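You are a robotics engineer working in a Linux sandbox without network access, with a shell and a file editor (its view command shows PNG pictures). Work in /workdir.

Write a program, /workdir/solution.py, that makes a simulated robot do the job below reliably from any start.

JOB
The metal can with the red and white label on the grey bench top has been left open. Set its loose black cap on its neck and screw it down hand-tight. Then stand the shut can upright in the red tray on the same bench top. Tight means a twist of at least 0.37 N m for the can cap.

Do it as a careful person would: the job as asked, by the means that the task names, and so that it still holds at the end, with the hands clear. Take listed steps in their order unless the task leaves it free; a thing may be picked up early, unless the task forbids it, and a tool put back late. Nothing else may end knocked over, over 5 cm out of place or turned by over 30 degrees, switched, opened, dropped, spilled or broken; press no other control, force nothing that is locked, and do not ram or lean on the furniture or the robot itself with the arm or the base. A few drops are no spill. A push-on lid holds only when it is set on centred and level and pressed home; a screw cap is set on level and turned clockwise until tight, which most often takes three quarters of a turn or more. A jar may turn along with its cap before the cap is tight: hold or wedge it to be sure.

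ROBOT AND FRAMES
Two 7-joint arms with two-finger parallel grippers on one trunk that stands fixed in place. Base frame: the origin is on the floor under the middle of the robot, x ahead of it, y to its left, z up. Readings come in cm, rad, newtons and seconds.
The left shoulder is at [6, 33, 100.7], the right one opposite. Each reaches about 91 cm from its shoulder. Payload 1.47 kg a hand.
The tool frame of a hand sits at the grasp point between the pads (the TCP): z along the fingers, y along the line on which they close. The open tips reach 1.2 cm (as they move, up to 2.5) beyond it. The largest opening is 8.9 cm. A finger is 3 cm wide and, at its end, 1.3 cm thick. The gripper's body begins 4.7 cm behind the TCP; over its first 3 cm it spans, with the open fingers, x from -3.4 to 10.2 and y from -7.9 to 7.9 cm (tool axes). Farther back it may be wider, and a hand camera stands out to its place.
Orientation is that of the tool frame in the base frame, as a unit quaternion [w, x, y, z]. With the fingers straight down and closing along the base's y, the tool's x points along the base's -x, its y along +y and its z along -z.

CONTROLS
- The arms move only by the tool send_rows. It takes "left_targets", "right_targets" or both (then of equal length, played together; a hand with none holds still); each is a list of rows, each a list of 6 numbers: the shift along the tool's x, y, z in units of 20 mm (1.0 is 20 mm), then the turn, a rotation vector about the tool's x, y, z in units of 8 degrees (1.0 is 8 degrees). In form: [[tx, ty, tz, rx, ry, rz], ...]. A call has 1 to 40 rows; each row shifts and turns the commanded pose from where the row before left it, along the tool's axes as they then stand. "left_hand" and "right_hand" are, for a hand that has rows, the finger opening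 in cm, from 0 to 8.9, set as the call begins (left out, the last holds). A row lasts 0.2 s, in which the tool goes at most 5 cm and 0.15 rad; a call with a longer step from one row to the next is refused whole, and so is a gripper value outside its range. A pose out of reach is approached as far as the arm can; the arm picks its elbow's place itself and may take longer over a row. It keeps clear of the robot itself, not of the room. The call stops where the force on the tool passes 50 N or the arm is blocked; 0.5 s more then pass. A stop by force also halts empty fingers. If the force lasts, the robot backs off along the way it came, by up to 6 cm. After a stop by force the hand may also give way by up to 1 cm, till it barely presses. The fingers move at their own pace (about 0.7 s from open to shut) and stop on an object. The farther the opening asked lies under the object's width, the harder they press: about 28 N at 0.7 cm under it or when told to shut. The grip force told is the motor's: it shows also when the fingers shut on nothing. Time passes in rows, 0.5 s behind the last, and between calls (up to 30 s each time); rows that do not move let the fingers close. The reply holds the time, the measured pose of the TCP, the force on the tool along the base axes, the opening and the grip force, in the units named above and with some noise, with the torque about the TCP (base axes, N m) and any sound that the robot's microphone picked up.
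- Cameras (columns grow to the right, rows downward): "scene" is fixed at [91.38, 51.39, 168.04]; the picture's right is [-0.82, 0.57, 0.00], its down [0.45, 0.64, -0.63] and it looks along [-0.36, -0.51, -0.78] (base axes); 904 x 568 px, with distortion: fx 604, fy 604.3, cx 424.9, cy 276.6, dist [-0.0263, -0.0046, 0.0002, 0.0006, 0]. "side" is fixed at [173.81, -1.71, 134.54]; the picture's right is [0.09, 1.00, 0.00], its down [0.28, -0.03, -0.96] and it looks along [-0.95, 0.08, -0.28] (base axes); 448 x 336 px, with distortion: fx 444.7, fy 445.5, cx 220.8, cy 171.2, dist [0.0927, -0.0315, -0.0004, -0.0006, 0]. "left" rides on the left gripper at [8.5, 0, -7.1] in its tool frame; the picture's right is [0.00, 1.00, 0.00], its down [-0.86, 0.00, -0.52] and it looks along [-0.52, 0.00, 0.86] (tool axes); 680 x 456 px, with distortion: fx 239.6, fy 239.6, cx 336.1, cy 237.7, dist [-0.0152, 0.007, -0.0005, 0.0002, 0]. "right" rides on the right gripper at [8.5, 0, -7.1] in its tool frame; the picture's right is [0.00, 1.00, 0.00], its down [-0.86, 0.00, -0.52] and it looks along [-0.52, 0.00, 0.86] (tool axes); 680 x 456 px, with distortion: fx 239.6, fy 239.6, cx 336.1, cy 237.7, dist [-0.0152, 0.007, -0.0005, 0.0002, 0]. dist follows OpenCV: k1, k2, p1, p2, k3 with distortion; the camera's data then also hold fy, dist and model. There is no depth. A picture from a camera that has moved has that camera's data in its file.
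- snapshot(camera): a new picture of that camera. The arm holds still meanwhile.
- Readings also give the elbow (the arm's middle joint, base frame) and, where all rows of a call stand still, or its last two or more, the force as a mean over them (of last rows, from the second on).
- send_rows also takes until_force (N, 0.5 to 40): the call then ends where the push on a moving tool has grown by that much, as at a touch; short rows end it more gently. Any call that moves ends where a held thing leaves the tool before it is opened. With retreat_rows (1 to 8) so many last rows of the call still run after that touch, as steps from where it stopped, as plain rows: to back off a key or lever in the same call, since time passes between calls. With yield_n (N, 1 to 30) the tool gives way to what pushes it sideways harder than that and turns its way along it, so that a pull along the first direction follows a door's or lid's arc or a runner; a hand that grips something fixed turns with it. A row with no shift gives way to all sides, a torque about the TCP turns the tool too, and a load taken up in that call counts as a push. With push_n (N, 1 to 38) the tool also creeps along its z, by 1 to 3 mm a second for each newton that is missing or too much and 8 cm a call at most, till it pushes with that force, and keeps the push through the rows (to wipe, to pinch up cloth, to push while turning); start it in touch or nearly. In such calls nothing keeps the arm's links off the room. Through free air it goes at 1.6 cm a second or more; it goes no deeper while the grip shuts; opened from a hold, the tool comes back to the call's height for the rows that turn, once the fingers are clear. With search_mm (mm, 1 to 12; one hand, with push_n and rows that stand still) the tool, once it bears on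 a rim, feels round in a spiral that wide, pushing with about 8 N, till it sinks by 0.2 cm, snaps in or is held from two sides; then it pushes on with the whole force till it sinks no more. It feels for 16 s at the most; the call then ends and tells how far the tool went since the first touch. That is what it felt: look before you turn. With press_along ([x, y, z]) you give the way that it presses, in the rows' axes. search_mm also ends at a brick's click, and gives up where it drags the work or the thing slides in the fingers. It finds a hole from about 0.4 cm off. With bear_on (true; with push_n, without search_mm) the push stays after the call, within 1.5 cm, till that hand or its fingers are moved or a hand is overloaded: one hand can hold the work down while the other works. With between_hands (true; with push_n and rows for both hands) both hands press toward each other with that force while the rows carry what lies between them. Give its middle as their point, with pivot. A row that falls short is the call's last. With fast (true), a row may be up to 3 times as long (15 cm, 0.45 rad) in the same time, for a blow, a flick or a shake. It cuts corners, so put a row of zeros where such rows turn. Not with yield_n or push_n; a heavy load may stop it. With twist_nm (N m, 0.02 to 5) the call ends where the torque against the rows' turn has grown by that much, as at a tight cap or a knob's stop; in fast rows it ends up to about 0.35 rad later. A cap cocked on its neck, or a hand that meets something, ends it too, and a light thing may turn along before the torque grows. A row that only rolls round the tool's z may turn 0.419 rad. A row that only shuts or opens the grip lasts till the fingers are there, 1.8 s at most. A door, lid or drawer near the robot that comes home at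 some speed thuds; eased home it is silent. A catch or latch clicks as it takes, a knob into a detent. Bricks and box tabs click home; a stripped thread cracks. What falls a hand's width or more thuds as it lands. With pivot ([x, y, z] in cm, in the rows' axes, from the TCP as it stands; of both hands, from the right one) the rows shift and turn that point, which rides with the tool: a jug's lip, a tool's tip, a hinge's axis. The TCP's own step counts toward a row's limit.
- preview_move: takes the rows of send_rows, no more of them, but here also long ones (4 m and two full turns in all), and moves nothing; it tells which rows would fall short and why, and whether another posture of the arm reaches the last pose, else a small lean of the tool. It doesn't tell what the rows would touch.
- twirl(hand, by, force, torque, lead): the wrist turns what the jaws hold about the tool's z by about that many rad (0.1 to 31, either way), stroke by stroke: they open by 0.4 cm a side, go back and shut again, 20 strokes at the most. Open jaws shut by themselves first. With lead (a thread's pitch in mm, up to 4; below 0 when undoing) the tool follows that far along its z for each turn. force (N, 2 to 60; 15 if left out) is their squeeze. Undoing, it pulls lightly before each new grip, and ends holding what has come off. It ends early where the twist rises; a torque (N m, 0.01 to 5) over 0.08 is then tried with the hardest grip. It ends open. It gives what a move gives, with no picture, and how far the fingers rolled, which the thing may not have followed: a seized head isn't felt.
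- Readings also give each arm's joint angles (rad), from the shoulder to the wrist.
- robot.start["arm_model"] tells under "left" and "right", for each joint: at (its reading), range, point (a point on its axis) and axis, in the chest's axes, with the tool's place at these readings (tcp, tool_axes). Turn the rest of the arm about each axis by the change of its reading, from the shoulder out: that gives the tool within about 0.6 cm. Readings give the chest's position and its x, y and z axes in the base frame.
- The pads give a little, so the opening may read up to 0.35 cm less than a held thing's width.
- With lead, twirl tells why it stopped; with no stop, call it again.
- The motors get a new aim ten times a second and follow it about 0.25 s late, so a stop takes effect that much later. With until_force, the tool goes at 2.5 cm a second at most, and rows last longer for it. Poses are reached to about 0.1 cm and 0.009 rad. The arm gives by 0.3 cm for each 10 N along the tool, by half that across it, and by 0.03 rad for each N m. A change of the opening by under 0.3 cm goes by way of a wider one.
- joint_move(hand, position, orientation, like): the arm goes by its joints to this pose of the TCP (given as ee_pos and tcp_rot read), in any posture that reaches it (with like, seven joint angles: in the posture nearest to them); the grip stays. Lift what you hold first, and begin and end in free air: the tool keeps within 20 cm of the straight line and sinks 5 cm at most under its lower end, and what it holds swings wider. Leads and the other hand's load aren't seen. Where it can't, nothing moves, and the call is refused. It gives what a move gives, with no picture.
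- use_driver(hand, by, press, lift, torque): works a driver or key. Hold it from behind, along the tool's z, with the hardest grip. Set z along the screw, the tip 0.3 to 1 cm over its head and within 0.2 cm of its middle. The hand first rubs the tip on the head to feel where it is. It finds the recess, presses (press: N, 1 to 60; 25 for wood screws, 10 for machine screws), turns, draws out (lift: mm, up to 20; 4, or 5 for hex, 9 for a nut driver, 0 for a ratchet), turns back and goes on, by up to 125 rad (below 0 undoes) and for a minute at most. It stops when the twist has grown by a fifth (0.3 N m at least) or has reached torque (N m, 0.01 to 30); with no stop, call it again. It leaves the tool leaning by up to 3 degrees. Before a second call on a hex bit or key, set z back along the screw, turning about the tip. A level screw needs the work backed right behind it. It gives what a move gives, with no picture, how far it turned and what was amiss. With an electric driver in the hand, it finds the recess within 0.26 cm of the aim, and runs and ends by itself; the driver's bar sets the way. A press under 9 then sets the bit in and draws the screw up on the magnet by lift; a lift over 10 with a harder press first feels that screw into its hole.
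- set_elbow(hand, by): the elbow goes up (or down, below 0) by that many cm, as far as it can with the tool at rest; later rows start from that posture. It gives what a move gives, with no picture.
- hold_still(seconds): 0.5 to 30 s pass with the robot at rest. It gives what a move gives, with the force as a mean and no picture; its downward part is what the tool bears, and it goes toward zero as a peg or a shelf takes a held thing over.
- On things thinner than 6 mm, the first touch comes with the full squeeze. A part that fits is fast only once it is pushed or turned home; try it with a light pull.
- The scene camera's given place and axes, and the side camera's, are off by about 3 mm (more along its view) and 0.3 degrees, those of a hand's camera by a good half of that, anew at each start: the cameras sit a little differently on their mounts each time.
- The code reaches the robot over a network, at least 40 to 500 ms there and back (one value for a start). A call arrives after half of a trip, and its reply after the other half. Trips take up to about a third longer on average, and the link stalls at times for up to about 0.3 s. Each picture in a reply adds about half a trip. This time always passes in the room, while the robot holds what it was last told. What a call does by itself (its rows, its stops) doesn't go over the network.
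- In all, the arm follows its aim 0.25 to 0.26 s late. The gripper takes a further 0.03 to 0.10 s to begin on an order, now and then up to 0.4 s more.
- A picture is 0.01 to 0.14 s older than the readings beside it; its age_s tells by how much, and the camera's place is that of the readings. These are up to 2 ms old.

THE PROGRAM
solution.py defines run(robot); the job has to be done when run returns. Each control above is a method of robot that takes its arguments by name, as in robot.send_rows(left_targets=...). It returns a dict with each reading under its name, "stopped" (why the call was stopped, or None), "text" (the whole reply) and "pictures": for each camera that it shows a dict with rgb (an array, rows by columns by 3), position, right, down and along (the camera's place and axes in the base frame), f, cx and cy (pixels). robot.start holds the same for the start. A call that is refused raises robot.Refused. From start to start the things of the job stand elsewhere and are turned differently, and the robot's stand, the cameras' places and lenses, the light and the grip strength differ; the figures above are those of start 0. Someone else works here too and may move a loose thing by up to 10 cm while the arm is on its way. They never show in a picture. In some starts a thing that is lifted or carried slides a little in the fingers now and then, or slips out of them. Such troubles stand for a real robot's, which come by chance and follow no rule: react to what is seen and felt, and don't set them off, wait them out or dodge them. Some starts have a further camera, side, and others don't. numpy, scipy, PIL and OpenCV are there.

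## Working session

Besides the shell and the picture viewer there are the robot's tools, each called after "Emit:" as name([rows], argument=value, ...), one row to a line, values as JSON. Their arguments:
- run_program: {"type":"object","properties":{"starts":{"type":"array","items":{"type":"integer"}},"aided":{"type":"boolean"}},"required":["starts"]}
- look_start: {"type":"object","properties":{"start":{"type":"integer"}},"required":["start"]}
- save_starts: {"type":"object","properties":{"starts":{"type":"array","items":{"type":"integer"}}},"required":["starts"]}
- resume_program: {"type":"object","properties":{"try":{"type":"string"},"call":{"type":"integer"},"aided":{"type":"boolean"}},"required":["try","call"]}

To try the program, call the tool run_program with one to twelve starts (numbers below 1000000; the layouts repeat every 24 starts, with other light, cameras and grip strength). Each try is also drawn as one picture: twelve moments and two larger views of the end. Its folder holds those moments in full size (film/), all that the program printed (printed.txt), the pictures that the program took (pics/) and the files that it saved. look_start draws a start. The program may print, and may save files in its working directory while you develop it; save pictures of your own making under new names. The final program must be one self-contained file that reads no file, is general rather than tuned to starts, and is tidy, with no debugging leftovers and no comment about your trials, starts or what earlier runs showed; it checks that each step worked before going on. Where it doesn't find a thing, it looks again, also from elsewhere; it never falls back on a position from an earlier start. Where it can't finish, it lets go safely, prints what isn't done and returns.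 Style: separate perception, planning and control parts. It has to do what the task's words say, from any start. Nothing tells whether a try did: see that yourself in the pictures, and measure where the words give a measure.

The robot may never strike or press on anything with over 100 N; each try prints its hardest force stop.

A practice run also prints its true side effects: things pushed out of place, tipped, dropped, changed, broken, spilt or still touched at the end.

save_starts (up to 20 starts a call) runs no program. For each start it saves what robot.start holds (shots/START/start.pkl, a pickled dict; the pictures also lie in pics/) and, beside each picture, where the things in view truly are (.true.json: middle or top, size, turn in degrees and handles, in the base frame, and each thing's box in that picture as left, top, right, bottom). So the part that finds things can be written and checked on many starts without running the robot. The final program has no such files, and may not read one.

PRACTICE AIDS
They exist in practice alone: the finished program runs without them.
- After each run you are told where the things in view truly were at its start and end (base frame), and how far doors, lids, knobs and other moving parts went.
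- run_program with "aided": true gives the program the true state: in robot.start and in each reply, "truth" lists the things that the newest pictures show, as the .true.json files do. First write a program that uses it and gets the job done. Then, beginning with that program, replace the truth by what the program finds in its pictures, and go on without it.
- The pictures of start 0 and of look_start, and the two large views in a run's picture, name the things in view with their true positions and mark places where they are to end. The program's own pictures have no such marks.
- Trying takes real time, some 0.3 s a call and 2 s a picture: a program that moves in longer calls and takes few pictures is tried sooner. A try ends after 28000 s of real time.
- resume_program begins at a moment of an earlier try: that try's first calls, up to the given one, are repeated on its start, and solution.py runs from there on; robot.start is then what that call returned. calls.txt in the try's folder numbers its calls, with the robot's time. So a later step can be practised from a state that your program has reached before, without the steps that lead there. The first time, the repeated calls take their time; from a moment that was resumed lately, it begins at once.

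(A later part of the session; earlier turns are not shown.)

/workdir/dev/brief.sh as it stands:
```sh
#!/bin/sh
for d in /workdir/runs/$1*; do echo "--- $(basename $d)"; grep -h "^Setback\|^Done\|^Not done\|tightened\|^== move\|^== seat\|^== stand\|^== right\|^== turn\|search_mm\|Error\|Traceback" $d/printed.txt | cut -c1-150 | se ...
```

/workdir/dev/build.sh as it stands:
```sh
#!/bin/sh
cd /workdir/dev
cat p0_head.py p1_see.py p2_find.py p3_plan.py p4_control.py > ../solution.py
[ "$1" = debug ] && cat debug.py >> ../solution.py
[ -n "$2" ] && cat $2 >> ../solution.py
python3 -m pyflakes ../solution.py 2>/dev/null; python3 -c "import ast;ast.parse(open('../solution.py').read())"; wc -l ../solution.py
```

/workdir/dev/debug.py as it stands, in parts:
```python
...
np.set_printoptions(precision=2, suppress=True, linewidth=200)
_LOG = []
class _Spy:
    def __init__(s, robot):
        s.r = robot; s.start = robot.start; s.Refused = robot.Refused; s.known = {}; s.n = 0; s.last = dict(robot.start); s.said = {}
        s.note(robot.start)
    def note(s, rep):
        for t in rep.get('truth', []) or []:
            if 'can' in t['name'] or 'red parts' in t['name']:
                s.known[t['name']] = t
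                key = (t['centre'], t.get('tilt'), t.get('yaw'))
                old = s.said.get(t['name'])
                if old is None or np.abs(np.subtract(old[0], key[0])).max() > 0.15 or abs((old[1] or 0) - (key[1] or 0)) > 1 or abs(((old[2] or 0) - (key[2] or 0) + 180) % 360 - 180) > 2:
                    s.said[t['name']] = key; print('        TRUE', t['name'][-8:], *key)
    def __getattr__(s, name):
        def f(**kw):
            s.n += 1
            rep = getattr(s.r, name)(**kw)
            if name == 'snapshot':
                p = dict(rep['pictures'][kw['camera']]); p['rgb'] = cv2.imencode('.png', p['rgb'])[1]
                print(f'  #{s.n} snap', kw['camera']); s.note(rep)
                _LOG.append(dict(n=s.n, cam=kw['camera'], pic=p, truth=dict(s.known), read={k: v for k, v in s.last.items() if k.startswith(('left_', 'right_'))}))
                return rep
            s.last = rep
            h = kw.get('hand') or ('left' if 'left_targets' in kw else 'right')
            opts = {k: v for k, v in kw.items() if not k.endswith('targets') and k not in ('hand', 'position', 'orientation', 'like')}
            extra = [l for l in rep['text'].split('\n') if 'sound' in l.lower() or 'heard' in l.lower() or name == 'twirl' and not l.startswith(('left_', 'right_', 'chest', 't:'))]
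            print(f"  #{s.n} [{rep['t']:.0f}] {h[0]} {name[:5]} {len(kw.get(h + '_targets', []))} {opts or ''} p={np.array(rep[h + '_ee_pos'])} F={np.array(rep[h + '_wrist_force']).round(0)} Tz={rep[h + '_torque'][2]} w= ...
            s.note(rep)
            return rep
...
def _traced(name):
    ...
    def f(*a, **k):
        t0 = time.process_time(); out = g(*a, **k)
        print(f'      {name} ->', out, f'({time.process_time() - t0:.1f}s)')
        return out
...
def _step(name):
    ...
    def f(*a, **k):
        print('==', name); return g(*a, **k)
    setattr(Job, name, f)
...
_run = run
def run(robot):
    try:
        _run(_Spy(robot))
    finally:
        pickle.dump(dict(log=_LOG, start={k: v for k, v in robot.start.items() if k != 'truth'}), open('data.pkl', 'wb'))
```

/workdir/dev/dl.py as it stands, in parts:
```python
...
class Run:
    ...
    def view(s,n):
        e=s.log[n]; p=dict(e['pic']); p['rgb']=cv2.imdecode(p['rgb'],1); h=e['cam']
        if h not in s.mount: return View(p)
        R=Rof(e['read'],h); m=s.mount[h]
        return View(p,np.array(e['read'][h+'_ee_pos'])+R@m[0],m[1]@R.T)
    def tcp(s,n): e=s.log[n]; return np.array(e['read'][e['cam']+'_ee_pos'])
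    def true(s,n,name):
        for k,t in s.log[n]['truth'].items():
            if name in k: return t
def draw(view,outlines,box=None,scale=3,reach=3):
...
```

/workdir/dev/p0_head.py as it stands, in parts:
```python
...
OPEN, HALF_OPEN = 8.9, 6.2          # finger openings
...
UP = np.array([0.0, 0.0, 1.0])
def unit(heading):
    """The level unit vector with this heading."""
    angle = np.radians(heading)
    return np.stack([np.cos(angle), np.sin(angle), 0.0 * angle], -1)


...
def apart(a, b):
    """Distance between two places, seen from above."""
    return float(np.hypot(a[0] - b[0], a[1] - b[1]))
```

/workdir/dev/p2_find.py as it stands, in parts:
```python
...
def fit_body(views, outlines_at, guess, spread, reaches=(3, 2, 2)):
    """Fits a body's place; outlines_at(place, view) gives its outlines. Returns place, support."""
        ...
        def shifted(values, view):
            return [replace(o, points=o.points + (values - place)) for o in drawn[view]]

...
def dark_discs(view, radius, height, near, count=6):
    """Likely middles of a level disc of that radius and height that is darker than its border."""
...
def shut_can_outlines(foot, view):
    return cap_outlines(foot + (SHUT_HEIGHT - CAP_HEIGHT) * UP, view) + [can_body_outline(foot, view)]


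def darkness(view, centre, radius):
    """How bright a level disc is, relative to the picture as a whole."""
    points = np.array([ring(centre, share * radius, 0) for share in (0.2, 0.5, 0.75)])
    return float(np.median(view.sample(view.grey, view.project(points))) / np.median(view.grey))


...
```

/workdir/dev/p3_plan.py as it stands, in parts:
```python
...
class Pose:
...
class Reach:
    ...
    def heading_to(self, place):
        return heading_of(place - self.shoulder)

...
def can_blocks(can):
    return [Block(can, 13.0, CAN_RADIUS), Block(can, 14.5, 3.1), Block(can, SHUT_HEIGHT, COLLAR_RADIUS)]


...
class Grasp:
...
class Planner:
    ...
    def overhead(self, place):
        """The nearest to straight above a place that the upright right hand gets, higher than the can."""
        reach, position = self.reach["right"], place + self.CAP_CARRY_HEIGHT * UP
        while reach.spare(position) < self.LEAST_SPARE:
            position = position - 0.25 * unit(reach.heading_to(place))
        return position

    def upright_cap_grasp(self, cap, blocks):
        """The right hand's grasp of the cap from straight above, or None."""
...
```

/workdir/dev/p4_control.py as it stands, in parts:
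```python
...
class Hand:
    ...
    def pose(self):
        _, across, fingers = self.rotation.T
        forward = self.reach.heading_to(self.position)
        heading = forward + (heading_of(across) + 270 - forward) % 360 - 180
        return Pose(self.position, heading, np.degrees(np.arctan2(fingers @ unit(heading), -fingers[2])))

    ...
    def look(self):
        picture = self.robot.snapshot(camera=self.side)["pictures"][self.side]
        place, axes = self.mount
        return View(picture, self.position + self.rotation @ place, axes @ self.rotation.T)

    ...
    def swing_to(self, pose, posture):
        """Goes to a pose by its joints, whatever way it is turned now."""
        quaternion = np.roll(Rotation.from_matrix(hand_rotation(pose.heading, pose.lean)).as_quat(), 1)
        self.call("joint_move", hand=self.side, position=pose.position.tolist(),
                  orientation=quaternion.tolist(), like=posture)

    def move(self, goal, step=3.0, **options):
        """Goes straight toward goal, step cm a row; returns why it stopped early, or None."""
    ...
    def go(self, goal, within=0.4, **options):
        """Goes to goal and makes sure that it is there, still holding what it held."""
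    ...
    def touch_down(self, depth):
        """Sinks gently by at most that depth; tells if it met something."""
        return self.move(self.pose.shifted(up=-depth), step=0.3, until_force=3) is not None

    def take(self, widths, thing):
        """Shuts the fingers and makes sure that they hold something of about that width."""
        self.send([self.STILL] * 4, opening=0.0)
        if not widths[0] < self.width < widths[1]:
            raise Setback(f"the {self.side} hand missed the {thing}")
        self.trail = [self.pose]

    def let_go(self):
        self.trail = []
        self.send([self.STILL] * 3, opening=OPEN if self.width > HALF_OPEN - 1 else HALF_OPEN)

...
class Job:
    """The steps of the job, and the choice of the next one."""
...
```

```bash
cd /workdir; dev/brief.sh 013 | cut -c1-700; awk '/== stand_in_tray/{p=1} p' runs/013_start19/printed.txt | grep -v "read_scene" | head -48 | cut -c1-250
```

```text
--- 013_start0
== move_can|== seat_cap| {'push_n': 8, 'search_mm': 5} p=[65.96 -6.04 98.3 ] F=[1. 0. 1.] Tz=0.06 w=4.09 q=-0.6 stopped in row 5 (right hand): it sank and|The cap is tightened to 0.70 N m.|== stand_in_tray|Done: the can is shut tight and stands in the tray.|
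--- 013_start1
== seat_cap| {'push_n': 8, 'search_mm': 5} p=[ 58.37 -11.25  98.26] F=[-1. -1. -1.] Tz=-0.02 w=4.12 q=-0.6 stopped in row 5 (right hand): it s|The cap is tightened to 0.62 N m.|== stand_in_tray|Done: the can is shut tight and stands in the tray.|
--- 013_start10
== move_cap|== move_can|Setback: the right hand lost what it held|== move_can|== seat_cap| {'push_n': 8, 'search_mm': 5} p=[ 63.79 -15.17  98.26] F=[0. 1. 1.] Tz=0.05 w=4.16 q=-0.6 stopped in row 5 (right hand): it sank|The cap is tightened to 0.64 N m.|== stand_in_tray|Setback: could not find the can, its cap or the tray|Done: the can is shut tight and stands in the tray.|
--- 013_start19
== move_can|Setback: the right hand lost what it held|== move_can|== seat_cap| {'push_n': 8, 'search_mm': 5} p=[ 64.49 -10.08  98.29] F=[-0. -0.  1.] Tz=-0.01 w=4.1 q=-0.6 stopped in row 5 (right hand): it s|The cap is tightened to 0.64 N m.|== stand_in_tray|Setback: the left hand lost what it held|Setback: could not find the can, its cap or the tray|Setback: could not find the can, its cap or the tray|Setback: could not find the can, its cap or the tray|Setback: could not find the can, its cap or the tray|Setback: could not find the can, its cap or the tray|Setback: could not find the can, its cap or the tray|Setback: could not find the can, its cap or the tray|Setback: could not find the c
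--- 013_start22
== move_cap|== move_can|== seat_cap| {'push_n': 8, 'search_mm': 5} p=[ 71.27 -27.21  98.32] F=[0. 1. 1.] Tz=0.01 w=4.1 q=-1.0 stopped in row 5 (right hand): it sank |The cap is tightened to 0.64 N m.|== stand_in_tray|Done: the can is shut tight and stands in the tray.|
--- 013_start4
== move_can|== seat_cap|The cap is tightened to 0.63 N m.|Traceback (most recent call last):|
== stand_in_tray
  #91 [182] l send_ 12 {'left_hand': 8.9} p=[ 62.47  -8.32 105.3 ] F=[ 0.  1. -0.] Tz=-0.02 w=8.86 q=0.3  
  #92 snap left
      find_thing -> [64.55 -9.94 80.05] (0.2s)
  #93 [183] l send_ 1  p=[ 62.56  -8.36 102.68] F=[ 0. -0. -1.] Tz=0.01 w=8.86 q=0.3  
  #94 [186] l send_ 6 {'until_force': 4} p=[63.86 -9.63 97.62] F=[ 0. -0.  0.] Tz=-0.01 w=8.86 q=0.4  
  #95 [187] l send_ 1 {'until_force': 4} p=[64.24 -9.63 97.94] F=[-0. -1. -0.] Tz=0.0 w=8.86 q=0.3  
  #96 [189] l send_ 4 {'left_hand': 0.0} p=[64.29 -9.67 97.96] F=[0. 1. 0.] Tz=-0.03 w=4.11 q=0.4  
  #97 [190] l send_ 3  p=[64.32 -9.75 99.34] F=[ 1. -1. -2.] Tz=0.0 w=4.11 q=0.4  
        TRUE ment can [64.6, -10.0, 89.8] 0 -120.0
        TRUE can cap [64.6, -9.9, 97.7] 0 89.0
  #98 [191] l send_ 2  p=[64.91 -8.07 99.18] F=[ 0. -1. -2.] Tz=-0.02 w=4.11 q=0.3  
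        TRUE ment can [65.1, -8.4, 89.6] 1 -120.0
        TRUE can cap [65.2, -8.3, 97.5] 1 89.0
  #99 snap right
  #100 snap left
      find_tray -> Tray(centre=array([74.31, 10.79, 80.01]), heading=np.float64(29.54932088786772)) (0.4s)
  #101 [194] l send_ 6  p=[ 65.08  -8.24 106.99] F=[1. 0. 0.] Tz=-0.01 w=0.01 q=0.2 stopped in row 6 (left hand): the held thing left the tool; the commanded pose is now the  
        TRUE ment can [42.9, -12.7, 8.3] 57 -106.0
Setback: the left hand lost what it held
== clear_hands
  #102 [196] l send_ 3 {'left_hand': 6.2} p=[ 65.05  -8.29 106.94] F=[ 0. -0.  0.] Tz=-0.03 w=6.23 q=0.2  ['heard: thud, thud']
        TRUE ment can [77.4, -5.5, 4.0] 90 -79.0
  #103 [198] l send_ 6  p=[ 62.36  -6.16 114.07] F=[ 1.  0. -0.] Tz=-0.06 w=6.23 q=0.2  
  #104 [201] l send_ 11 {'left_hand': 8.9} p=[ 53.93  23.76 116.18] F=[-0. -1.  1.] Tz=0.03 w=8.88 q=-0.4  
  #105 [202] l joint 0  p=[ 54.    24.   116.04] F=[0. 0. 0.] Tz=-0.01 w=8.88 q=[-0.5 -0.6  0.5  2.2  0.5  0.7 -0.4]  
== survey
  #106 [202] r send_ 1  p=[ 54.1  -20.08 115.98] F=[ 1. -0.  0.] Tz=-0.01 w=8.87 q=-0.4  
  #107 [203] l send_ 1  p=[ 53.93  24.04 116.07] F=[-0.  0. -0.] Tz=0.0 w=8.88 q=-0.4  
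  #108 snap right
  #109 snap left
      find_tray -> Tray(centre=array([74.12, 10.69, 80.02]), heading=np.float64(29.437527158192072)) (0.3s)
      find_thing -> None (0.9s)
      find_thing -> None (0.8s)
  #110 [208] r send_ 6  p=[ 66.   -31.65 115.85] F=[0. 0. 0.] Tz=-0.02 w=8.87 q=-0.3  
  #111 [210] l send_ 6  p=[ 66.12  11.74 115.82] F=[ 0. -0.  0.] Tz=0.02 w=8.88 q=0.5  
  #112 snap right
  #113 snap left
      find_tray -> Tray(centre=array([74.06, 10.74, 80.02]), heading=np.float64(29.33583306161749)) (0.5s)
      find_thing -> None (2.0s)
      find_thing -> None (1.7s)
  #114 [217] r send_ 9  p=[ 71.87  -8.06 116.38] F=[ 1. -0.  0.] Tz=0.06 w=8.87 q=0.4  
  #115 [218] r send_ 1  p=[ 71.99  -8.02 115.99] F=[ 1.  0. -0.] Tz=-0.02 w=8.87 q=0.4  
  #116 [220] l send_ 9  p=[ 65.98  36.25 116.1 ] F=[-0. -0. -0.] Tz=-0.02 w=8.88 q=-0.1  
  #117 snap right
  #118 snap left
      find_tray -> Tray(centre=array([74.05, 10.76, 80.  ]), heading=np.float64(29.36012749668768)) (0.4s)
      find_thing -> None (2.7s)
```

View /workdir/runs/013_start19/film.png

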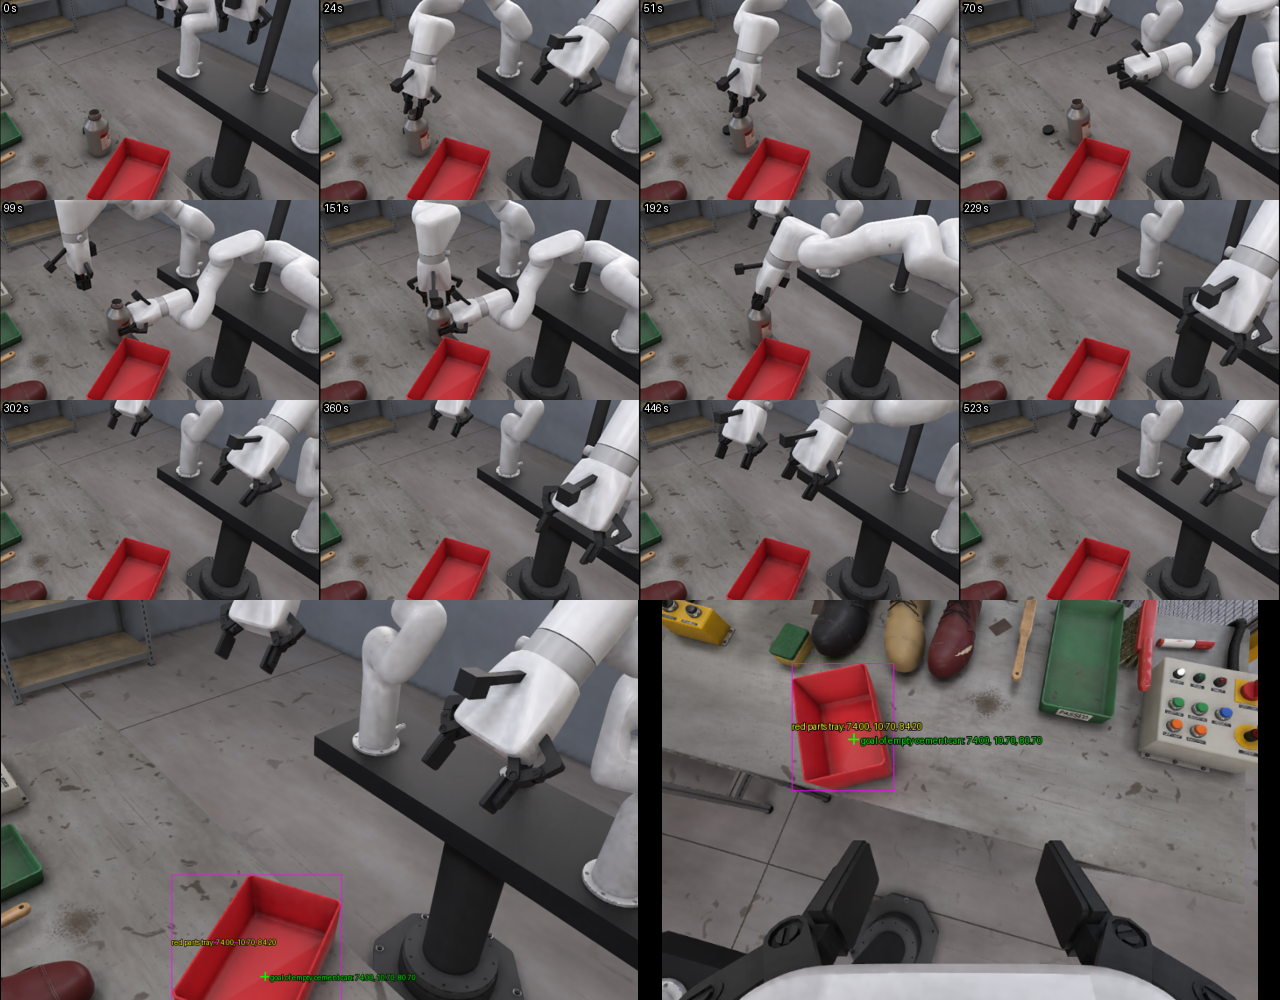

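```bash
cd /workdir; for s in 19 10; do echo "--- $s"; grep -B14 -A4 -m1 "lost what" runs/013_start$s/printed.txt | cut -c1-210; done; grep -B22 "== screw_cap" runs/013_start0/printed.txt | cut -c1-200; for s in 0 1 22 4 10 19; do grep -B14 "== screw_cap" runs/013_start$s/printed.txt | grep "find_thing\|held\|stopped in" | cut -c1-100; echo; done
```

```text
--- 19
      read_scene -> Scene(bench=np.float64(80.04796759201196), edge=59.75, tray=Tray(centre=array([74.01, 10.73, 80.07]), heading=np.float64(29.554328704555004)), can=array([73.16, -9.7 , 80.05]), cap=array([ 7
== move_can
  #7 [19] r send_ 8 {'right_hand': 8.9} p=[ 70.15 -10.81 105.37] F=[ 0. -0.  0.] Tz=0.0 w=8.85 q=0.3  
  #8 snap right
      find_thing -> [73.22 -9.87 80.05] (0.2s)
  #9 [20] r send_ 2  p=[ 70.99 -10.62 102.2 ] F=[-1. -0.  1.] Tz=-0.02 w=8.85 q=0.3  
  #10 [23] r send_ 5 {'until_force': 4} p=[ 72.94 -10.05  98.02] F=[ 0. -0. -0.] Tz=0.0 w=8.85 q=0.3  
  #11 [24] r send_ 4 {'right_hand': 0.0} p=[ 72.95 -10.07  98.08] F=[ 0. -1.  1.] Tz=-0.01 w=3.56 q=0.3  
  #12 [26] r send_ 3  p=[72.94 -9.98 99.17] F=[ 0. -0. -1.] Tz=-0.04 w=3.56 q=0.3  
        TRUE ment can [73.2, -9.8, 89.5] 1 -109.0
  #13 [26] r send_ 1  p=[72.79 -9.99 99.3 ] F=[-1.  0. -0.] Tz=0.01 w=3.56 q=0.3  
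        TRUE ment can [73.0, -9.9, 89.6] 0 -109.0
  #14 [28] r send_ 6  p=[64.71 -9.96 99.17] F=[-1.  0. -0.] Tz=0.01 w=0.0 q=0.4 stopped in row 6 (right hand): the held thing left the tool; the commanded pose is now the 
        TRUE ment can [71.4, -9.7, 88.4] 0 -111.0
Setback: the right hand lost what it held
== clear_hands
  #15 [30] r send_ 3 {'right_hand': 6.2} p=[64.71 -9.98 99.17] F=[ 0. -1. -0.] Tz=0.0 w=6.22 q=0.4  
  #16 [32] r send_ 6  p=[ 61.41 -11.04 106.48] F=[-0. -0.  0.] Tz=-0.01 w=6.22 q=0.2  
  #17 [34] r send_ 6 {'right_hand': 8.9} p=[ 53.95 -20.13 116.07] F=[ 0. -0.  0.] Tz=0.03 w=8.9 q=-0.4  
--- 10
      find_thing -> [ 64.82 -31.08  79.96] (0.8s)
      read_scene -> Scene(bench=np.float64(79.95479653860015), edge=54.75, tray=Tray(centre=array([69.99,  6.59, 79.94]), heading=np.float64(8.140617123990808)), can=array([ 73.49, -10.13,  79.95]), cap=array([
== move_can
  #29 [65] r send_ 8 {'right_hand': 8.9} p=[ 70.77 -11.15 105.42] F=[-0.  0.  1.] Tz=0.03 w=8.89 q=0.3  
  #30 snap right
      find_thing -> [ 73.31 -10.17  79.96] (0.2s)
  #31 [67] r send_ 2  p=[ 70.87 -10.93 102.18] F=[ 1.  0. -0.] Tz=-0.01 w=8.89 q=0.3  
  #32 [70] r send_ 5 {'until_force': 4} p=[ 72.95 -10.34  97.8 ] F=[0. 0. 1.] Tz=0.0 w=8.89 q=0.3  
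  #33 [72] r send_ 4 {'right_hand': 0.0} p=[ 72.95 -10.33  97.8 ] F=[ 0.  0. -0.] Tz=-0.01 w=3.52 q=0.3  
  #34 [74] r send_ 3  p=[ 72.97 -10.23  99.17] F=[-0.  0.  0.] Tz=0.01 w=3.52 q=0.3  
        TRUE ment can [73.6, -9.9, 88.4] 1 -86.0
  #35 [75] r send_ 1  p=[ 72.9  -10.33  99.22] F=[-0.  0.  3.] Tz=-0.01 w=3.49 q=0.3  
  #36 [77] r send_ 8  p=[ 66.23 -13.8   98.93] F=[ 1. -0.  1.] Tz=0.04 w=0.01 q=0.3 stopped in row 7 (right hand): the held thing left the tool; the commanded pose is now the 
        TRUE ment can [73.0, -8.8, 88.7] 6 -88.0
Setback: the right hand lost what it held
== clear_hands
  #37 [79] r send_ 3 {'right_hand': 6.2} p=[ 66.21 -13.67  98.89] F=[ 1.  0. -0.] Tz=0.02 w=6.23 q=0.3  
        TRUE ment can [73.6, -9.6, 88.4] 0 -89.0
  #38 [82] r send_ 6  p=[ 63.06 -14.65 106.08] F=[ 0.  0. -1.] Tz=0.02 w=6.23 q=0.1  
  #42 [78] r send_ 9  p=[ 70.43 -20.14 102.4 ] F=[0. 0. 1.] Tz=-0.02 w=4.09 q=0.2  
        TRUE can cap [70.5, -20.1, 100.8] 0 -90.0
== seat_cap
  #43 [81] r send_ 10  p=[ 63.77 -14.27 102.22] F=[ 1. -0.  0.] Tz=0.01 w=4.09 q=-0.7  
        TRUE can cap [63.8, -14.2, 100.6] 0 -26.0
  #44 snap right
      find_thing -> [66.09 -5.98 80.05] (0.2s)
      find_held_cap -> [ 63.83 -14.31  99.73] (0.0s)
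  #45 [84] r send_ 6  p=[ 66.06  -5.98 100.99] F=[ 0. -0. -0.] Tz=0.01 w=4.09 q=-0.7  
        TRUE can cap [66.1, -5.9, 99.3] 0 -26.0
  #46 [85] r send_ 3 {'until_force': 3} p=[66.02 -5.94 99.61] F=[-0. -1.  0.] Tz=0.02 w=4.09 q=-0.6  
        TRUE can cap [66.0, -5.9, 98.0] 0 -26.0
  #47 [86] r send_ 1 {'until_force': 3} p=[66.04 -5.92 99.95] F=[0. 0. 0.] Tz=0.02 w=4.09 q=-0.6  
        TRUE can cap [66.0, -5.9, 98.3] 0 -26.0
  #48 [87] r send_ 1 {'until_force': 3} p=[66.03 -5.91 99.71] F=[-0.  0. -1.] Tz=-0.03 w=4.09 q=-0.7  
        TRUE can cap [66.0, -5.9, 98.1] 1 -26.0
  #49 [88] r send_ 7 {'until_force': 3} p=[66.02 -5.86 99.26] F=[-1. -0.  1.] Tz=0.01 w=4.09 q=-0.6 stopped in row 4 (right hand): the force on the tool changed by as much as was asked; the  
        TRUE can cap [66.0, -5.8, 97.6] 1 -26.0
  #50 [90] r send_ 5 {'push_n': 5} p=[66.01 -5.86 99.24] F=[ 0. -0.  6.] Tz=-0.02 w=4.09 q=-0.6  
  #51 [96] r send_ 5 {'push_n': 8, 'search_mm': 5} p=[65.96 -6.04 98.3 ] F=[1. 0. 1.] Tz=0.06 w=4.09 q=-0.6 stopped in row 5 (right hand): it sank and bears again, or is held from two sides; the com 
        TRUE can cap [66.0, -6.0, 96.7] 0 -26.0
  #52 [97] r send_ 3 {'right_hand': 6.2} p=[65.96 -6.04 98.3 ] F=[0. 0. 0.] Tz=-0.01 w=6.22 q=-0.6  
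== screw_cap
  #49 [88] r send_ 7 {'until_force': 3} p=[66.02 -5.86 99.26] F=[-1. -0.  1.] Tz=0.01 w=4.09 q=-0.6 
  #51 [96] r send_ 5 {'push_n': 8, 'search_mm': 5} p=[65.96 -6.04 98.3 ] F=[1. 0. 1.] Tz=0.06 w=4.09

      find_thing -> [ 58.43 -11.55  80.16] (0.2s)
      find_held_cap -> [ 55.99 -19.74 100.18] (0.0s)
  #28 [56] r send_ 7 {'until_force': 3} p=[ 58.55 -11.51  99.19] F=[ 0. -1.  1.] Tz=0.03 w=4.12 q=-0
  #30 [64] r send_ 5 {'push_n': 8, 'search_mm': 5} p=[ 58.37 -11.25  98.26] F=[-1. -1. -1.] Tz=-0.02

      find_thing -> [ 71.33 -27.05  80.07] (0.2s)
      find_held_cap -> [ 69.16 -35.21  99.86] (0.0s)
  #73 [118] r send_ 7 {'until_force': 3} p=[ 71.23 -26.91  99.3 ] F=[-0. -0.  1.] Tz=0.01 w=4.1 q=-1
  #75 [127] r send_ 5 {'push_n': 8, 'search_mm': 5} p=[ 71.27 -27.21  98.32] F=[0. 1. 1.] Tz=0.01 w=

      find_thing -> [ 66.22 -30.01  80.03] (0.2s)
      find_held_cap -> [ 63.75 -37.9   99.89] (0.0s)
  #49 [97] r send_ 7 {'until_force': 3} p=[ 66.19 -30.13  98.27] F=[-0. -0.  1.] Tz=0.0 w=4.13 q=-1.

      find_held_cap -> [ 61.54 -23.19  99.95] (0.0s)
  #89 [177] r send_ 7 {'until_force': 3} p=[ 63.96 -14.9   99.22] F=[ 0. -0.  0.] Tz=0.02 w=4.16 q=-
  #91 [185] r send_ 5 {'push_n': 8, 'search_mm': 5} p=[ 63.79 -15.17  98.26] F=[0. 1. 1.] Tz=0.05 w=

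      find_thing -> [64.59 -9.9  80.09] (0.3s)
      find_held_cap -> [ 62.55 -17.76  99.83] (0.0s)
  #67 [109] r send_ 7 {'until_force': 3} p=[64.38 -9.62 99.23] F=[1. 0. 0.] Tz=0.01 w=4.1 q=-0.6 sto
  #69 [123] r send_ 5 {'push_n': 8, 'search_mm': 5} p=[ 64.49 -10.08  98.29] F=[-0. -0.  1.] Tz=-0.0
```

```bash
cd /workdir/dev && python3 - <<'EOF'
s=open('debug.py').read()
s=s.replace("_LOG = []\n","_LOG = []\n_OUT = open('log.txt', 'w'); _print = print\ndef dbg(*a): _print(*a, file=_OUT, flush=True)\ndef print(*a): _print(*a); dbg(*a)\n")
s=s.replace("print('        TRUE'","dbg('        TRUE'").replace("print(f'  #","dbg(f'  #").replace('print(f"  #','dbg(f"  #').replace("print(f'      {name}","dbg(f'      {name}").replace("print('==', name)","dbg('==', name)")
s=s.replace("        _run(_Spy(robot))","        (globals().get('experiment') or _run)(_Spy(robot))")
open('debug.py','w').write(s)
EOF
sed -i 's/printed.txt/log.txt/' brief.sh
cat > exp8.py <<'EOF'
def tru(spy,name):
    return [t for k,t in spy.known.items() if name in k][0]
def experiment(spy):
    job=Job(spy); hand=job.right
    for side,h in job.hands.items(): h.swing_to(job.VIEWPOINTS[0][side],job.POSTURE)
    for trial in range(4):
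        hand.look(); t=tru(spy,'cement')
        if t['tilt']>5 or t['centre'][2]<85: print('down',t); return
        can=np.array(t['centre'][:2]+[80.])
        hd=job.planner.reach['right'].heading_to(can)-8
        g=Grasp('right',hd,72,10.2*UP-0.5*unit(hd))
        hand.go(g.pose(can,back=10,up=6),opening=OPEN); hand.go(g.pose(can,back=8),within=.15); hand.go(g.pose(can),within=.2,step=1,until_force=4)
        hand.take((7,8.5),'can')
        def rel(tag):
            t=tru(spy,'cement'); print(trial,tag,'t',hand.readings['t'],'w',hand.width,'rel',np.array(t['centre'])-hand.position,'tilt',t['tilt'],'at',t['centre'])
        rel('took')
        home=np.array([76,-9,80.]); home2=np.array([76,-16,80.])
        try:
            hand.go(g.pose(can,up=2),step=.5); rel('lift')
            hand.go(g.pose(home,up=2),step=1.5); rel('home')
            for i in range(2):
                hand.go(g.pose(home,up=9.8),step=1.5); rel('up')
                hand.go(g.pose(home+[6,0,0],up=9.8),step=1.5); rel('out')
                hand.go(g.pose(home,up=9.8),step=1.5); rel('in')
                hand.go(g.pose(home,up=3),step=1.5); rel('down')
            hand.touch_down(4); hand.let_go()
        except Setback as e:
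            rel('LOST'); hand.let_go(); rel('after')
        hand.move(hand.pose.shifted(back=9),step=1.5); hand.move(hand.pose.shifted(up=10))
EOF
./build.sh debug exp8.py
```

```text
1183 ../solution.py
```

Emit:
run_program(starts=[19,10], aided=true)

```text
start 19: the program ran to its end; ended at 115 s after 68 calls; force stops 0; side effects: none; picture: runs/014_start19/film.png
truly, at the start (base frame, cm): empty cement can middle [73.2, -9.8, 88.4], turned -109.0 degrees; red parts tray middle [74.0, 10.7, 84.2], turned -151.0 degrees
truly, at the end (base frame, cm): empty cement can middle [76.0, -9.0, 88.4], turned -98.0 degrees; red parts tray middle [74.0, 10.7, 84.2], turned -151.0 degrees; can cap middle [72.0, -20.0, 80.8], turned -90.0 degrees
7.92 rel [ 0.47  0.09 -1.83] tilt 0 at [73.2, -9.8, 88.4]
0 lift t 17.9 w 7.92 rel [ 0.44  0.13 -1.84] tilt 0 at [73.2, -9.7, 90.4]
0 home t 18.9 w 7.92 rel [ 0.51  0.09 -1.82] tilt 0 at [76.1, -9.1, 90.3]
0 up t 20.7 w 7.92 rel [ 0.48  0.11 -1.85] tilt 0 at [76.2, -9.0, 98.3]
0 out t 22.1 w 7.92 rel [ 0.47  0.09 -1.85] tilt 0 at [81.8, -8.8, 98.1]
0 in t 23.5 w 7.92 rel [ 0.49  0.14 -1.81] tilt 0 at [76.1, -9.1, 98.2]
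0 down t 25.1 w 7.92 rel [ 0.54  0.05 -1.83] tilt 0 at [76.0, -8.9, 91.3]
0 up t 26.8 w 7.92 rel [ 0.45  0.1  -1.84] tilt 0 at [75.9, -9.1, 98.2]
0 out t 28.4 w 7.92 rel [ 0.42  0.1  -1.81] tilt 0 at [82.0, -9.1, 98.2]
0 in t 30.0 w 7.92 rel [ 0.47  0.13 -1.8 ] tilt 0 at [75.9, -9.0, 98.2]
0 down t 31.8 w 7.92 rel [ 0.46  0.13 -1.86] tilt 0 at [76.0, -8.8, 91.3]
1 took t 49.5 w 7.93 rel [ 0.63  0.12 -1.74] tilt 0 at [76.3, -8.7, 88.4]
1 lift t 51.1 w 7.93 rel [ 0.62  0.15 -1.74] tilt 0 at [76.6, -8.8, 90.5]
1 home t 51.9 w 7.93 rel [ 0.6   0.12 -1.73] tilt 0 at [76.1, -9.0, 90.5]
1 LOST t 54.3 w 0.0 rel [  0.89  -2.21 -11.73] tilt 0 at [76.3, -11.3, 88.4]
1 after t 56.1 w 6.21 rel [  0.89  -2.21 -11.72] tilt 0 at [76.3, -11.3, 88.4]
2 took t 68.3 w 7.94 rel [ 0.55  0.13 -1.89] tilt 0 at [76.4, -11.4, 88.4]
2 lift t 69.7 w 7.94 rel [ 0.62  0.12 -1.89] tilt 0 at [76.5, -11.3, 90.2]
2 home t 70.7 w 7.94 rel [ 0.62  0.08 -1.87] tilt 0 at [76.0, -9.0, 90.5]
2 up t 73.1 w 7.69 rel [ 0.68  0.14 -1.87] tilt 1 at [76.3, -8.9, 98.3]
2 out t 74.5 w 7.09 rel [  0.09  -0.52 -10.98] tilt 6 at [81.5, -9.5, 88.9]
2 LOST t 75.6 w 0.0 rel [  2.43  -0.91 -11.52] tilt 0 at [82.4, -9.9, 88.4]
2 after t 77.4 w 6.21 rel [  2.41  -0.84 -11.53] tilt 0 at [82.4, -9.9, 88.4]
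3 took t 90.2 w 7.73 rel [ 0.62  0.1  -1.95] tilt 0 at [82.4, -9.8, 88.4]
3 lift t 91.6 w 7.73 rel [ 0.65  0.15 -2.  ] tilt 0 at [82.5, -9.7, 90.1]
3 home t 93.4 w 7.73 rel [ 0.62  0.09 -1.94] tilt 0 at [76.1, -9.0, 90.3]
3 up t 95.2 w 7.73 rel [ 0.55  0.14 -1.94] tilt 0 at [76.1, -9.0, 98.0]
3 out t 96.6 w 7.73 rel [ 0.64  0.11 -1.98] tilt 0 at [82.4, -9.0, 97.9]
3 in t 98.3 w 7.73 rel [ 0.56  0.15 -1.95] tilt 0 at [75.7, -9.0, 98.1]
3 down t 99.9 w 7.73 rel [ 0.55  0.11 -2.  ] tilt 0 at [76.2, -8.9, 91.3]
3 up t 101.5 w 7.73 rel [ 0.57  0.08 -1.89] tilt 0 at [76.1, -9.1, 98.1]
3 out t 102.9 w 7.73 rel [ 0.55  0.11 -1.93] tilt 0 at [82.2, -8.7, 98.0]
3 in t 104.5 w 7.73 rel [ 0.6   0.14 -1.88] tilt 0 at [76.0, -8.9, 98.2]
3 down t 106.3 w 7.73 rel [ 0.56  0.11 -1.98] tilt 0 at [75.8, -9.0, 91.1]

start 10: the program ran to its end; ended at 132 s after 68 calls; force stops 0; side effects: none; picture: runs/014_start10/film.png
truly, at the start (base frame, cm): empty cement can middle [73.4, -10.2, 88.4], turned -84.0 degrees; red parts tray middle [70.0, 6.5, 84.2], turned 8.0 degrees; can cap middle [67.0, -20.0, 80.8], turned -90.0 degrees
truly, at the end (base frame, cm): empty cement can middle [82.0, -8.9, 88.4], turned -96.0 degrees; red parts tray middle [70.0, 6.5, 84.2], turned 8.0 degrees; can cap middle [67.0, -20.0, 80.8], turned -90.0 degrees; torn shoe middle [103.8, -5.6, 86.9], turned 179.0 degrees
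.0 w 7.92 rel [ 0.55  0.05 -1.84] tilt 0 at [76.0, -8.9, 98.2]
0 down t 27.8 w 7.92 rel [ 0.51  0.06 -1.91] tilt 1 at [76.0, -9.1, 91.3]
0 up t 30.0 w 7.92 rel [ 0.6   0.06 -1.9 ] tilt 0 at [76.1, -9.1, 98.1]
0 LOST t 32.7 w 0.0 rel [ -1.54   0.66 -11.47] tilt 1 at [80.1, -8.6, 88.4]
0 after t 34.8 w 6.25 rel [ -1.53   0.75 -11.44] tilt 0 at [80.1, -8.5, 88.4]
1 took t 50.1 w 7.79 rel [ 0.59  0.12 -1.8 ] tilt 0 at [80.1, -8.4, 88.4]
1 lift t 52.0 w 7.79 rel [ 0.53  0.09 -3.9 ] tilt 1 at [80.2, -8.5, 88.4]
1 home t 53.5 w 7.69 rel [ 0.49  0.09 -3.91] tilt 0 at [76.0, -9.0, 88.4]
1 up t 55.6 w 7.69 rel [ 0.54  0.07 -3.86] tilt 0 at [76.1, -9.0, 96.0]
1 out t 57.2 w 7.69 rel [ 0.47  0.06 -3.93] tilt 0 at [82.0, -9.0, 96.0]
1 in t 59.1 w 7.69 rel [ 0.5   0.09 -3.85] tilt 0 at [76.0, -9.1, 96.3]
1 down t 61.0 w 7.69 rel [ 0.54  0.13 -3.95] tilt 1 at [76.0, -8.8, 89.1]
1 up t 62.9 w 7.69 rel [ 0.52  0.1  -3.9 ] tilt 0 at [76.1, -9.0, 96.2]
1 out t 64.7 w 7.69 rel [ 0.54  0.07 -3.88] tilt 0 at [82.1, -9.0, 96.0]
1 in t 66.5 w 6.76 rel [  0.94   0.25 -11.49] tilt 0 at [76.4, -8.9, 88.6]
1 LOST t 67.6 w 0.02 rel [  0.96   0.14 -11.67] tilt 0 at [76.4, -8.9, 88.4]
1 after t 69.5 w 6.25 rel [  0.95   0.21 -11.72] tilt 0 at [76.4, -8.9, 88.4]
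2 took t 83.5 w 7.7 rel [ 0.57  0.08 -1.89] tilt 0 at [76.5, -9.0, 88.4]
2 lift t 85.1 w 7.7 rel [ 0.5   0.08 -1.93] tilt 1 at [76.3, -9.0, 90.3]
2 home t 86.2 w 7.7 rel [ 0.57  0.17 -1.92] tilt 1 at [76.1, -9.0, 90.3]
2 up t 88.3 w 7.7 rel [ 0.58  0.11 -1.91] tilt 0 at [76.0, -8.9, 98.0]
2 out t 90.1 w 7.7 rel [ 0.52  0.1  -1.86] tilt 0 at [82.1, -9.0, 98.2]
2 in t 92.0 w 7.7 rel [ 0.49  0.12 -2.29] tilt 3 at [76.0, -9.0, 97.7]
2 down t 93.9 w 7.7 rel [ 0.47  0.09 -2.3 ] tilt 3 at [76.0, -8.9, 90.9]
2 up t 95.8 w 7.7 rel [ 0.49  0.09 -2.27] tilt 3 at [76.0, -8.9, 97.8]
2 out t 97.6 w 7.7 rel [ 0.51  0.08 -2.24] tilt 3 at [82.1, -9.2, 97.7]
2 in t 99.5 w 7.7 rel [ 0.52  0.18 -2.21] tilt 3 at [75.9, -8.9, 97.7]
2 down t 101.4 w 7.7 rel [ 0.48  0.15 -2.2 ] tilt 3 at [76.0, -9.0, 91.2]
3 took t 119.2 w 7.65 rel [ 0.59  0.13 -1.75] tilt 0 at [76.6, -9.0, 88.4]
3 lift t 121.1 w 7.65 rel [ 1.5   0.25 -3.74] tilt 4 at [77.5, -8.8, 88.6]
3 home t 122.1 w 7.65 rel [ 1.53  0.29 -3.74] tilt 4 at [77.0, -8.8, 88.6]
3 up t 124.3 w 3.47 rel [ 1.87  0.37 -9.56] tilt 0 at [77.4, -8.6, 90.4]
3 LOST t 126.0 w 1.14 rel [  0.34   0.27 -11.55] tilt 0 at [82.0, -8.9, 88.4]
3 after t 127.9 w 6.23 rel [  0.37   0.27 -11.52] tilt 0 at [82.0, -8.9, 88.4]
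```

```bash
cd /workdir/dev && cat > exp9.py <<'EOF'
def tru(spy,name):
    return [t for k,t in spy.known.items() if name in k][0]
def experiment(spy):
    job=Job(spy); hand=job.right
    for side,h in job.hands.items(): h.swing_to(job.VIEWPOINTS[0][side],job.POSTURE)
    for trial in range(5):
        hand.look(); t=tru(spy,'cap')
        if t['centre'][2]<79: print('down',t); return
        cap=np.array(t['centre'][:2]+[80.]); can=np.array(tru(spy,'cement')['centre'][:2]+[80.])
        g=job.planner.upright_cap_grasp(cap,can_blocks(can))
        if g is None: print('no grasp'); return
        above=Pose(job.planner.overhead(cap),g.heading)
        hand.go(above,opening=HALF_OPEN); hand.go(g.pose(cap,back=4)); hand.go(g.pose(cap,back=.3),within=.15,step=.5,until_force=3); hand.touch_down(1.5); hand.go(hand.pose.shifted(up=.4),within=.15)
        hand.take((1,5),'cap')
        def rel(tag):
            t=tru(spy,'cap'); print(trial,tag,int(hand.readings['t']),'w',hand.width,'rel',(np.array(t['centre'])-hand.position).round(1),'tilt',t['tilt'],t['centre'] if tag in('LOST','after') else '')
        rel('took')
        home=np.array([68,-30,80.])
        try:
            hand.go(g.pose(cap,up=1.5),step=.5); rel('lift')
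            hand.go(g.pose(home,up=1.5),step=1.5); rel('home')
            for i in range(3):
                hand.go(g.pose(home,up=18),step=3); rel('up')
                hand.go(g.pose(home+[0,-6,0],up=18),step=1.5); rel('out')
                hand.go(g.pose(home,up=18),step=1.5); rel('in')
                hand.go(g.pose(home,up=2),step=3); rel('down')
            hand.touch_down(4); hand.let_go()
        except Setback as e:
            rel('LOST'); hand.let_go(); rel('after')
        hand.move(Pose(job.planner.overhead(home),g.heading))
EOF
./build.sh debug exp9.py
```

```text
1184 ../solution.py
```

Emit:
run_program(starts=[19,10], aided=true)

```text
start 19: the program ran to its end; ended at 7 s after 3 calls; force stops 0; side effects: none; picture: runs/015_start19/film.png
truly, at the start (base frame, cm): empty cement can middle [73.2, -9.8, 88.4], turned -109.0 degrees; red parts tray middle [74.0, 10.7, 84.2], turned -151.0 degrees
truly, at the end (base frame, cm): empty cement can middle [73.2, -9.8, 88.4], turned -109.0 degrees; red parts tray middle [74.0, 10.7, 84.2], turned -151.0 degrees; can cap middle [72.0, -20.0, 80.8], turned -90.0 degrees
no grasp

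start 10: the program crashed; ended at 168 s after 90 calls; force stops 0; side effects: stock/cap on the floor; picture: runs/015_start10/film.png
truly, at the start (base frame, cm): empty cement can middle [73.4, -10.2, 88.4], turned -84.0 degrees; red parts tray middle [70.0, 6.5, 84.2], turned 8.0 degrees; can cap middle [67.0, -20.0, 80.8], turned -90.0 degrees
truly, at the end (base frame, cm): empty cement can middle [73.4, -10.2, 88.4], turned -84.0 degrees; red parts tray middle [70.0, 6.5, 84.2], turned 8.0 degrees; left out button middle [88.0, -58.5, 86.2], slid to -0.0 (shut 0.0, open 0.4); right out button middle [88.0, -63.5, 86.2], slid to -0.0 (shut 0.0, open 0.4); left in button middle [93.5, -58.5, 86.2], slid to -0.0 (shut 0.0, open 0.4); shoe tray middle [105.0, -38.0, 81.7], turned -88.0 degrees
truly, parts that move: left out button slides from 0 (shut) to 4 (open) mm: -0 at the start, -0 to -0 on the way, -0 at the end; left in button slides from 0 (shut) to 4 (open) mm: -0 at the start, -0 to -0 on the way, -0 at the end; right out button slides from 0 (shut) to 4 (open) mm: -0 at the start, -0 to -0 on the way, -0 at the end; right in button slides from 0 (shut) to 4 (open) mm: -0 at the start, -0 to -0 on the way, -0 at the end; reset button slides from 0 (shut) to 4 (open) mm: -0 at the start, -0 to -0 on the way, -0 at the end
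.6] tilt 1 
0 down 40 w 4.11 rel [ 0.   0.  -2.5] tilt 0 
0 up 42 w 4.11 rel [-0.   0.1 -2.6] tilt 0 
0 out 44 w 4.11 rel [-0.  -0.  -2.5] tilt 0 
0 in 46 w 4.11 rel [-0.  -0.  -2.6] tilt 0 
0 down 48 w 4.11 rel [-0.  -0.1 -2.6] tilt 1 
1 took 66 w 4.17 rel [-0.1 -0.1 -1.7] tilt 0 
1 lift 68 w 4.17 rel [-0.1 -0.  -1.6] tilt 1 
1 home 69 w 4.17 rel [-0.1 -0.  -1.7] tilt 1 
1 LOST 72 w 0.0 rel [ -0.2   9.3 -19.4] tilt 180 [67.8, -20.7, 80.8]
1 after 74 w 6.26 rel [ -0.2   9.3 -19.4] tilt 180 [67.8, -20.7, 80.8]
2 took 91 w 4.16 rel [ 0.  -0.1 -1.7] tilt 180 
2 lift 92 w 4.16 rel [ 0.  -0.1 -1.6] tilt 180 
2 home 95 w 4.16 rel [ 0.  -0.1 -1.6] tilt 180 
2 up 97 w 4.16 rel [ 0.  -0.1 -1.6] tilt 180 
2 out 99 w 4.16 rel [ 0.  -0.  -1.6] tilt 180 
2 in 100 w 4.16 rel [ 0.1 -0.1 -1.6] tilt 180 
2 down 103 w 4.16 rel [-0.  -0.1 -1.7] tilt 180 
2 up 105 w 4.16 rel [ 0.  -0.1 -1.5] tilt 180 
2 out 106 w 4.16 rel [-0.  -0.1 -1.6] tilt 180 
2 in 108 w 4.16 rel [-0.  -0.1 -1.6] tilt 180 
2 down 111 w 4.16 rel [ 0.  -0.1 -1.6] tilt 180 
2 up 113 w 4.16 rel [ 0.  -0.1 -1.6] tilt 180 
2 out 114 w 4.16 rel [-0.  -0.1 -1.6] tilt 180 
2 in 116 w 4.16 rel [ 0.1 -0.1 -1.6] tilt 180 
2 LOST 118 w 0.01 rel [ 0.2  0.2 -5. ] tilt 180 [68.4, -29.9, 80.8]
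2 after 120 w 6.25 rel [ 0.3  0.1 -5. ] tilt 180 [68.4, -29.9, 80.8]
3 took 137 w 4.09 rel [-0.   0.  -1.7] tilt 180 
3 lift 139 w 4.09 rel [-0.2 -0.  -1.7] tilt 179 
3 home 140 w 4.09 rel [-0.1 -0.  -1.7] tilt 179 
3 up 142 w 4.09 rel [-0.1 -0.1 -1.7] tilt 179 
3 out 144 w 4.09 rel [-0.1 -0.1 -1.6] tilt 179 
3 in 146 w 4.09 rel [-0.1  0.  -1.7] tilt 179 
3 down 148 w 4.09 rel [-0.1 -0.1 -1.6] tilt 179 
3 up 150 w 3.45 rel [ -5.7  -0.3 -16.7] tilt 54 
3 LOST 151 w 0.0 rel [ -5.7  -0.3 -16.8] tilt 54 [62.5, -30.3, 83.5]
3 after 153 w 6.22 rel [ -5.7  -0.3 -16.8] tilt 54 [62.5, -30.3, 83.5]
Traceback (most recent call last):
  File "solution.py", line 1152, in run
    (globals().get('experiment') or _run)(_Spy(robot))
    ~~~~~~~~~~~~~~~~~~~~~~~~~~~~~~~~~~~~~^^^^^^^^^^^^^
  File "solution.py", line 1168, in experiment
    hand.take((1,5),'cap')
    ~~~~~~~~~^^^^^^^^^^^^^
  File "solution.py", line 824, in take
    raise Setback(f"the {self.side} hand missed the {thing}")
<run_path>.Setback: the right hand missed the cap
```

```bash
cd /workdir/dev; cat > t1.py <<'EOF'
from dl import *
ims=[]
r=Run('015_start10')
for n in list(r.log)[:4]:
    t=r.true(n,'cap'); v=r.view(n); f=np.array(t['centre'][:2]+[80.]); print(n,t['tilt'],r.tcp(n))
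    ims.append(draw(v,[],(f+UP,25),scale=6))
row1=np.hstack(ims); ims=[]
r=Run('013_start10')
for n in (138,139,142,143,146,147,154,155):
    v=r.view(n); f=np.array([70.1,6.6,80.4])
    foot,s=fit_body([v],shut_can_outlines,f-0.4*UP,[1,1,.01]); print(n,foot,s,darkness(v,foot+16.6*UP,2.1),[round(apart(d,f),1) for d in dark_discs(v,2.1,96.6,None)])
    ims.append(draw(v,shut_can_outlines(f,v),(f+12*UP,50),scale=3))
cv2.imwrite('../pics/z.png',np.vstack([row1,np.hstack(ims[:4]),np.hstack(ims[4:])]))
EOF
python3 t1.py
```

```text
3 0 [ 54.   -20.01 116.02]
27 0 [ 67.82 -29.89 102.39]
40 180 [ 67.96 -30.02 102.2 ]
65 180 [ 68.06 -30.11 102.16]
138 [70.02  6.57 80.  ] [[0.62 0.45]] 0.5058424472808838 [50.5, 18.9, 0.9, 51.1, 66.6, 22.8]
139 [70.1   6.63 80.  ] [[0.55 0.5 ]] 0.5923557877540588 [19.9, 41.7, 0.6, 30.4, 9.5, 49.0]
142 [70.1   6.58 80.  ] [[0.65 0.53]] 0.35758960247039795 [1.5, 1.3, 72.8, 25.0, 26.3, 13.9]
143 [70.17  6.65 80.  ] [[0.6  0.48]] 0.5028839707374573 [41.1, 0.0, 48.5, 8.0, 12.3, 47.9]
146 [70.13  6.69 80.  ] [[0.38 0.53]] 0.5194236040115356 [16.8, 34.0, 14.7, 7.8, 19.4, 28.3]
147 [70.11  6.65 80.  ] [[0.65 0.37]] 0.5966240763664246 [47.0, 27.8, 54.9, 14.8, 0.9, 46.0]
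154 [70.05  6.52 80.  ] [[0.63 0.55]] 0.5003986954689026 [50.6, 1.0, 19.1, 50.9, 66.6, 68.2]
155 [70.11  6.64 80.  ] [[0.5  0.53]] 0.5949583053588867 [20.0, 49.1, 0.6, 9.6, 41.7, 40.5]
```

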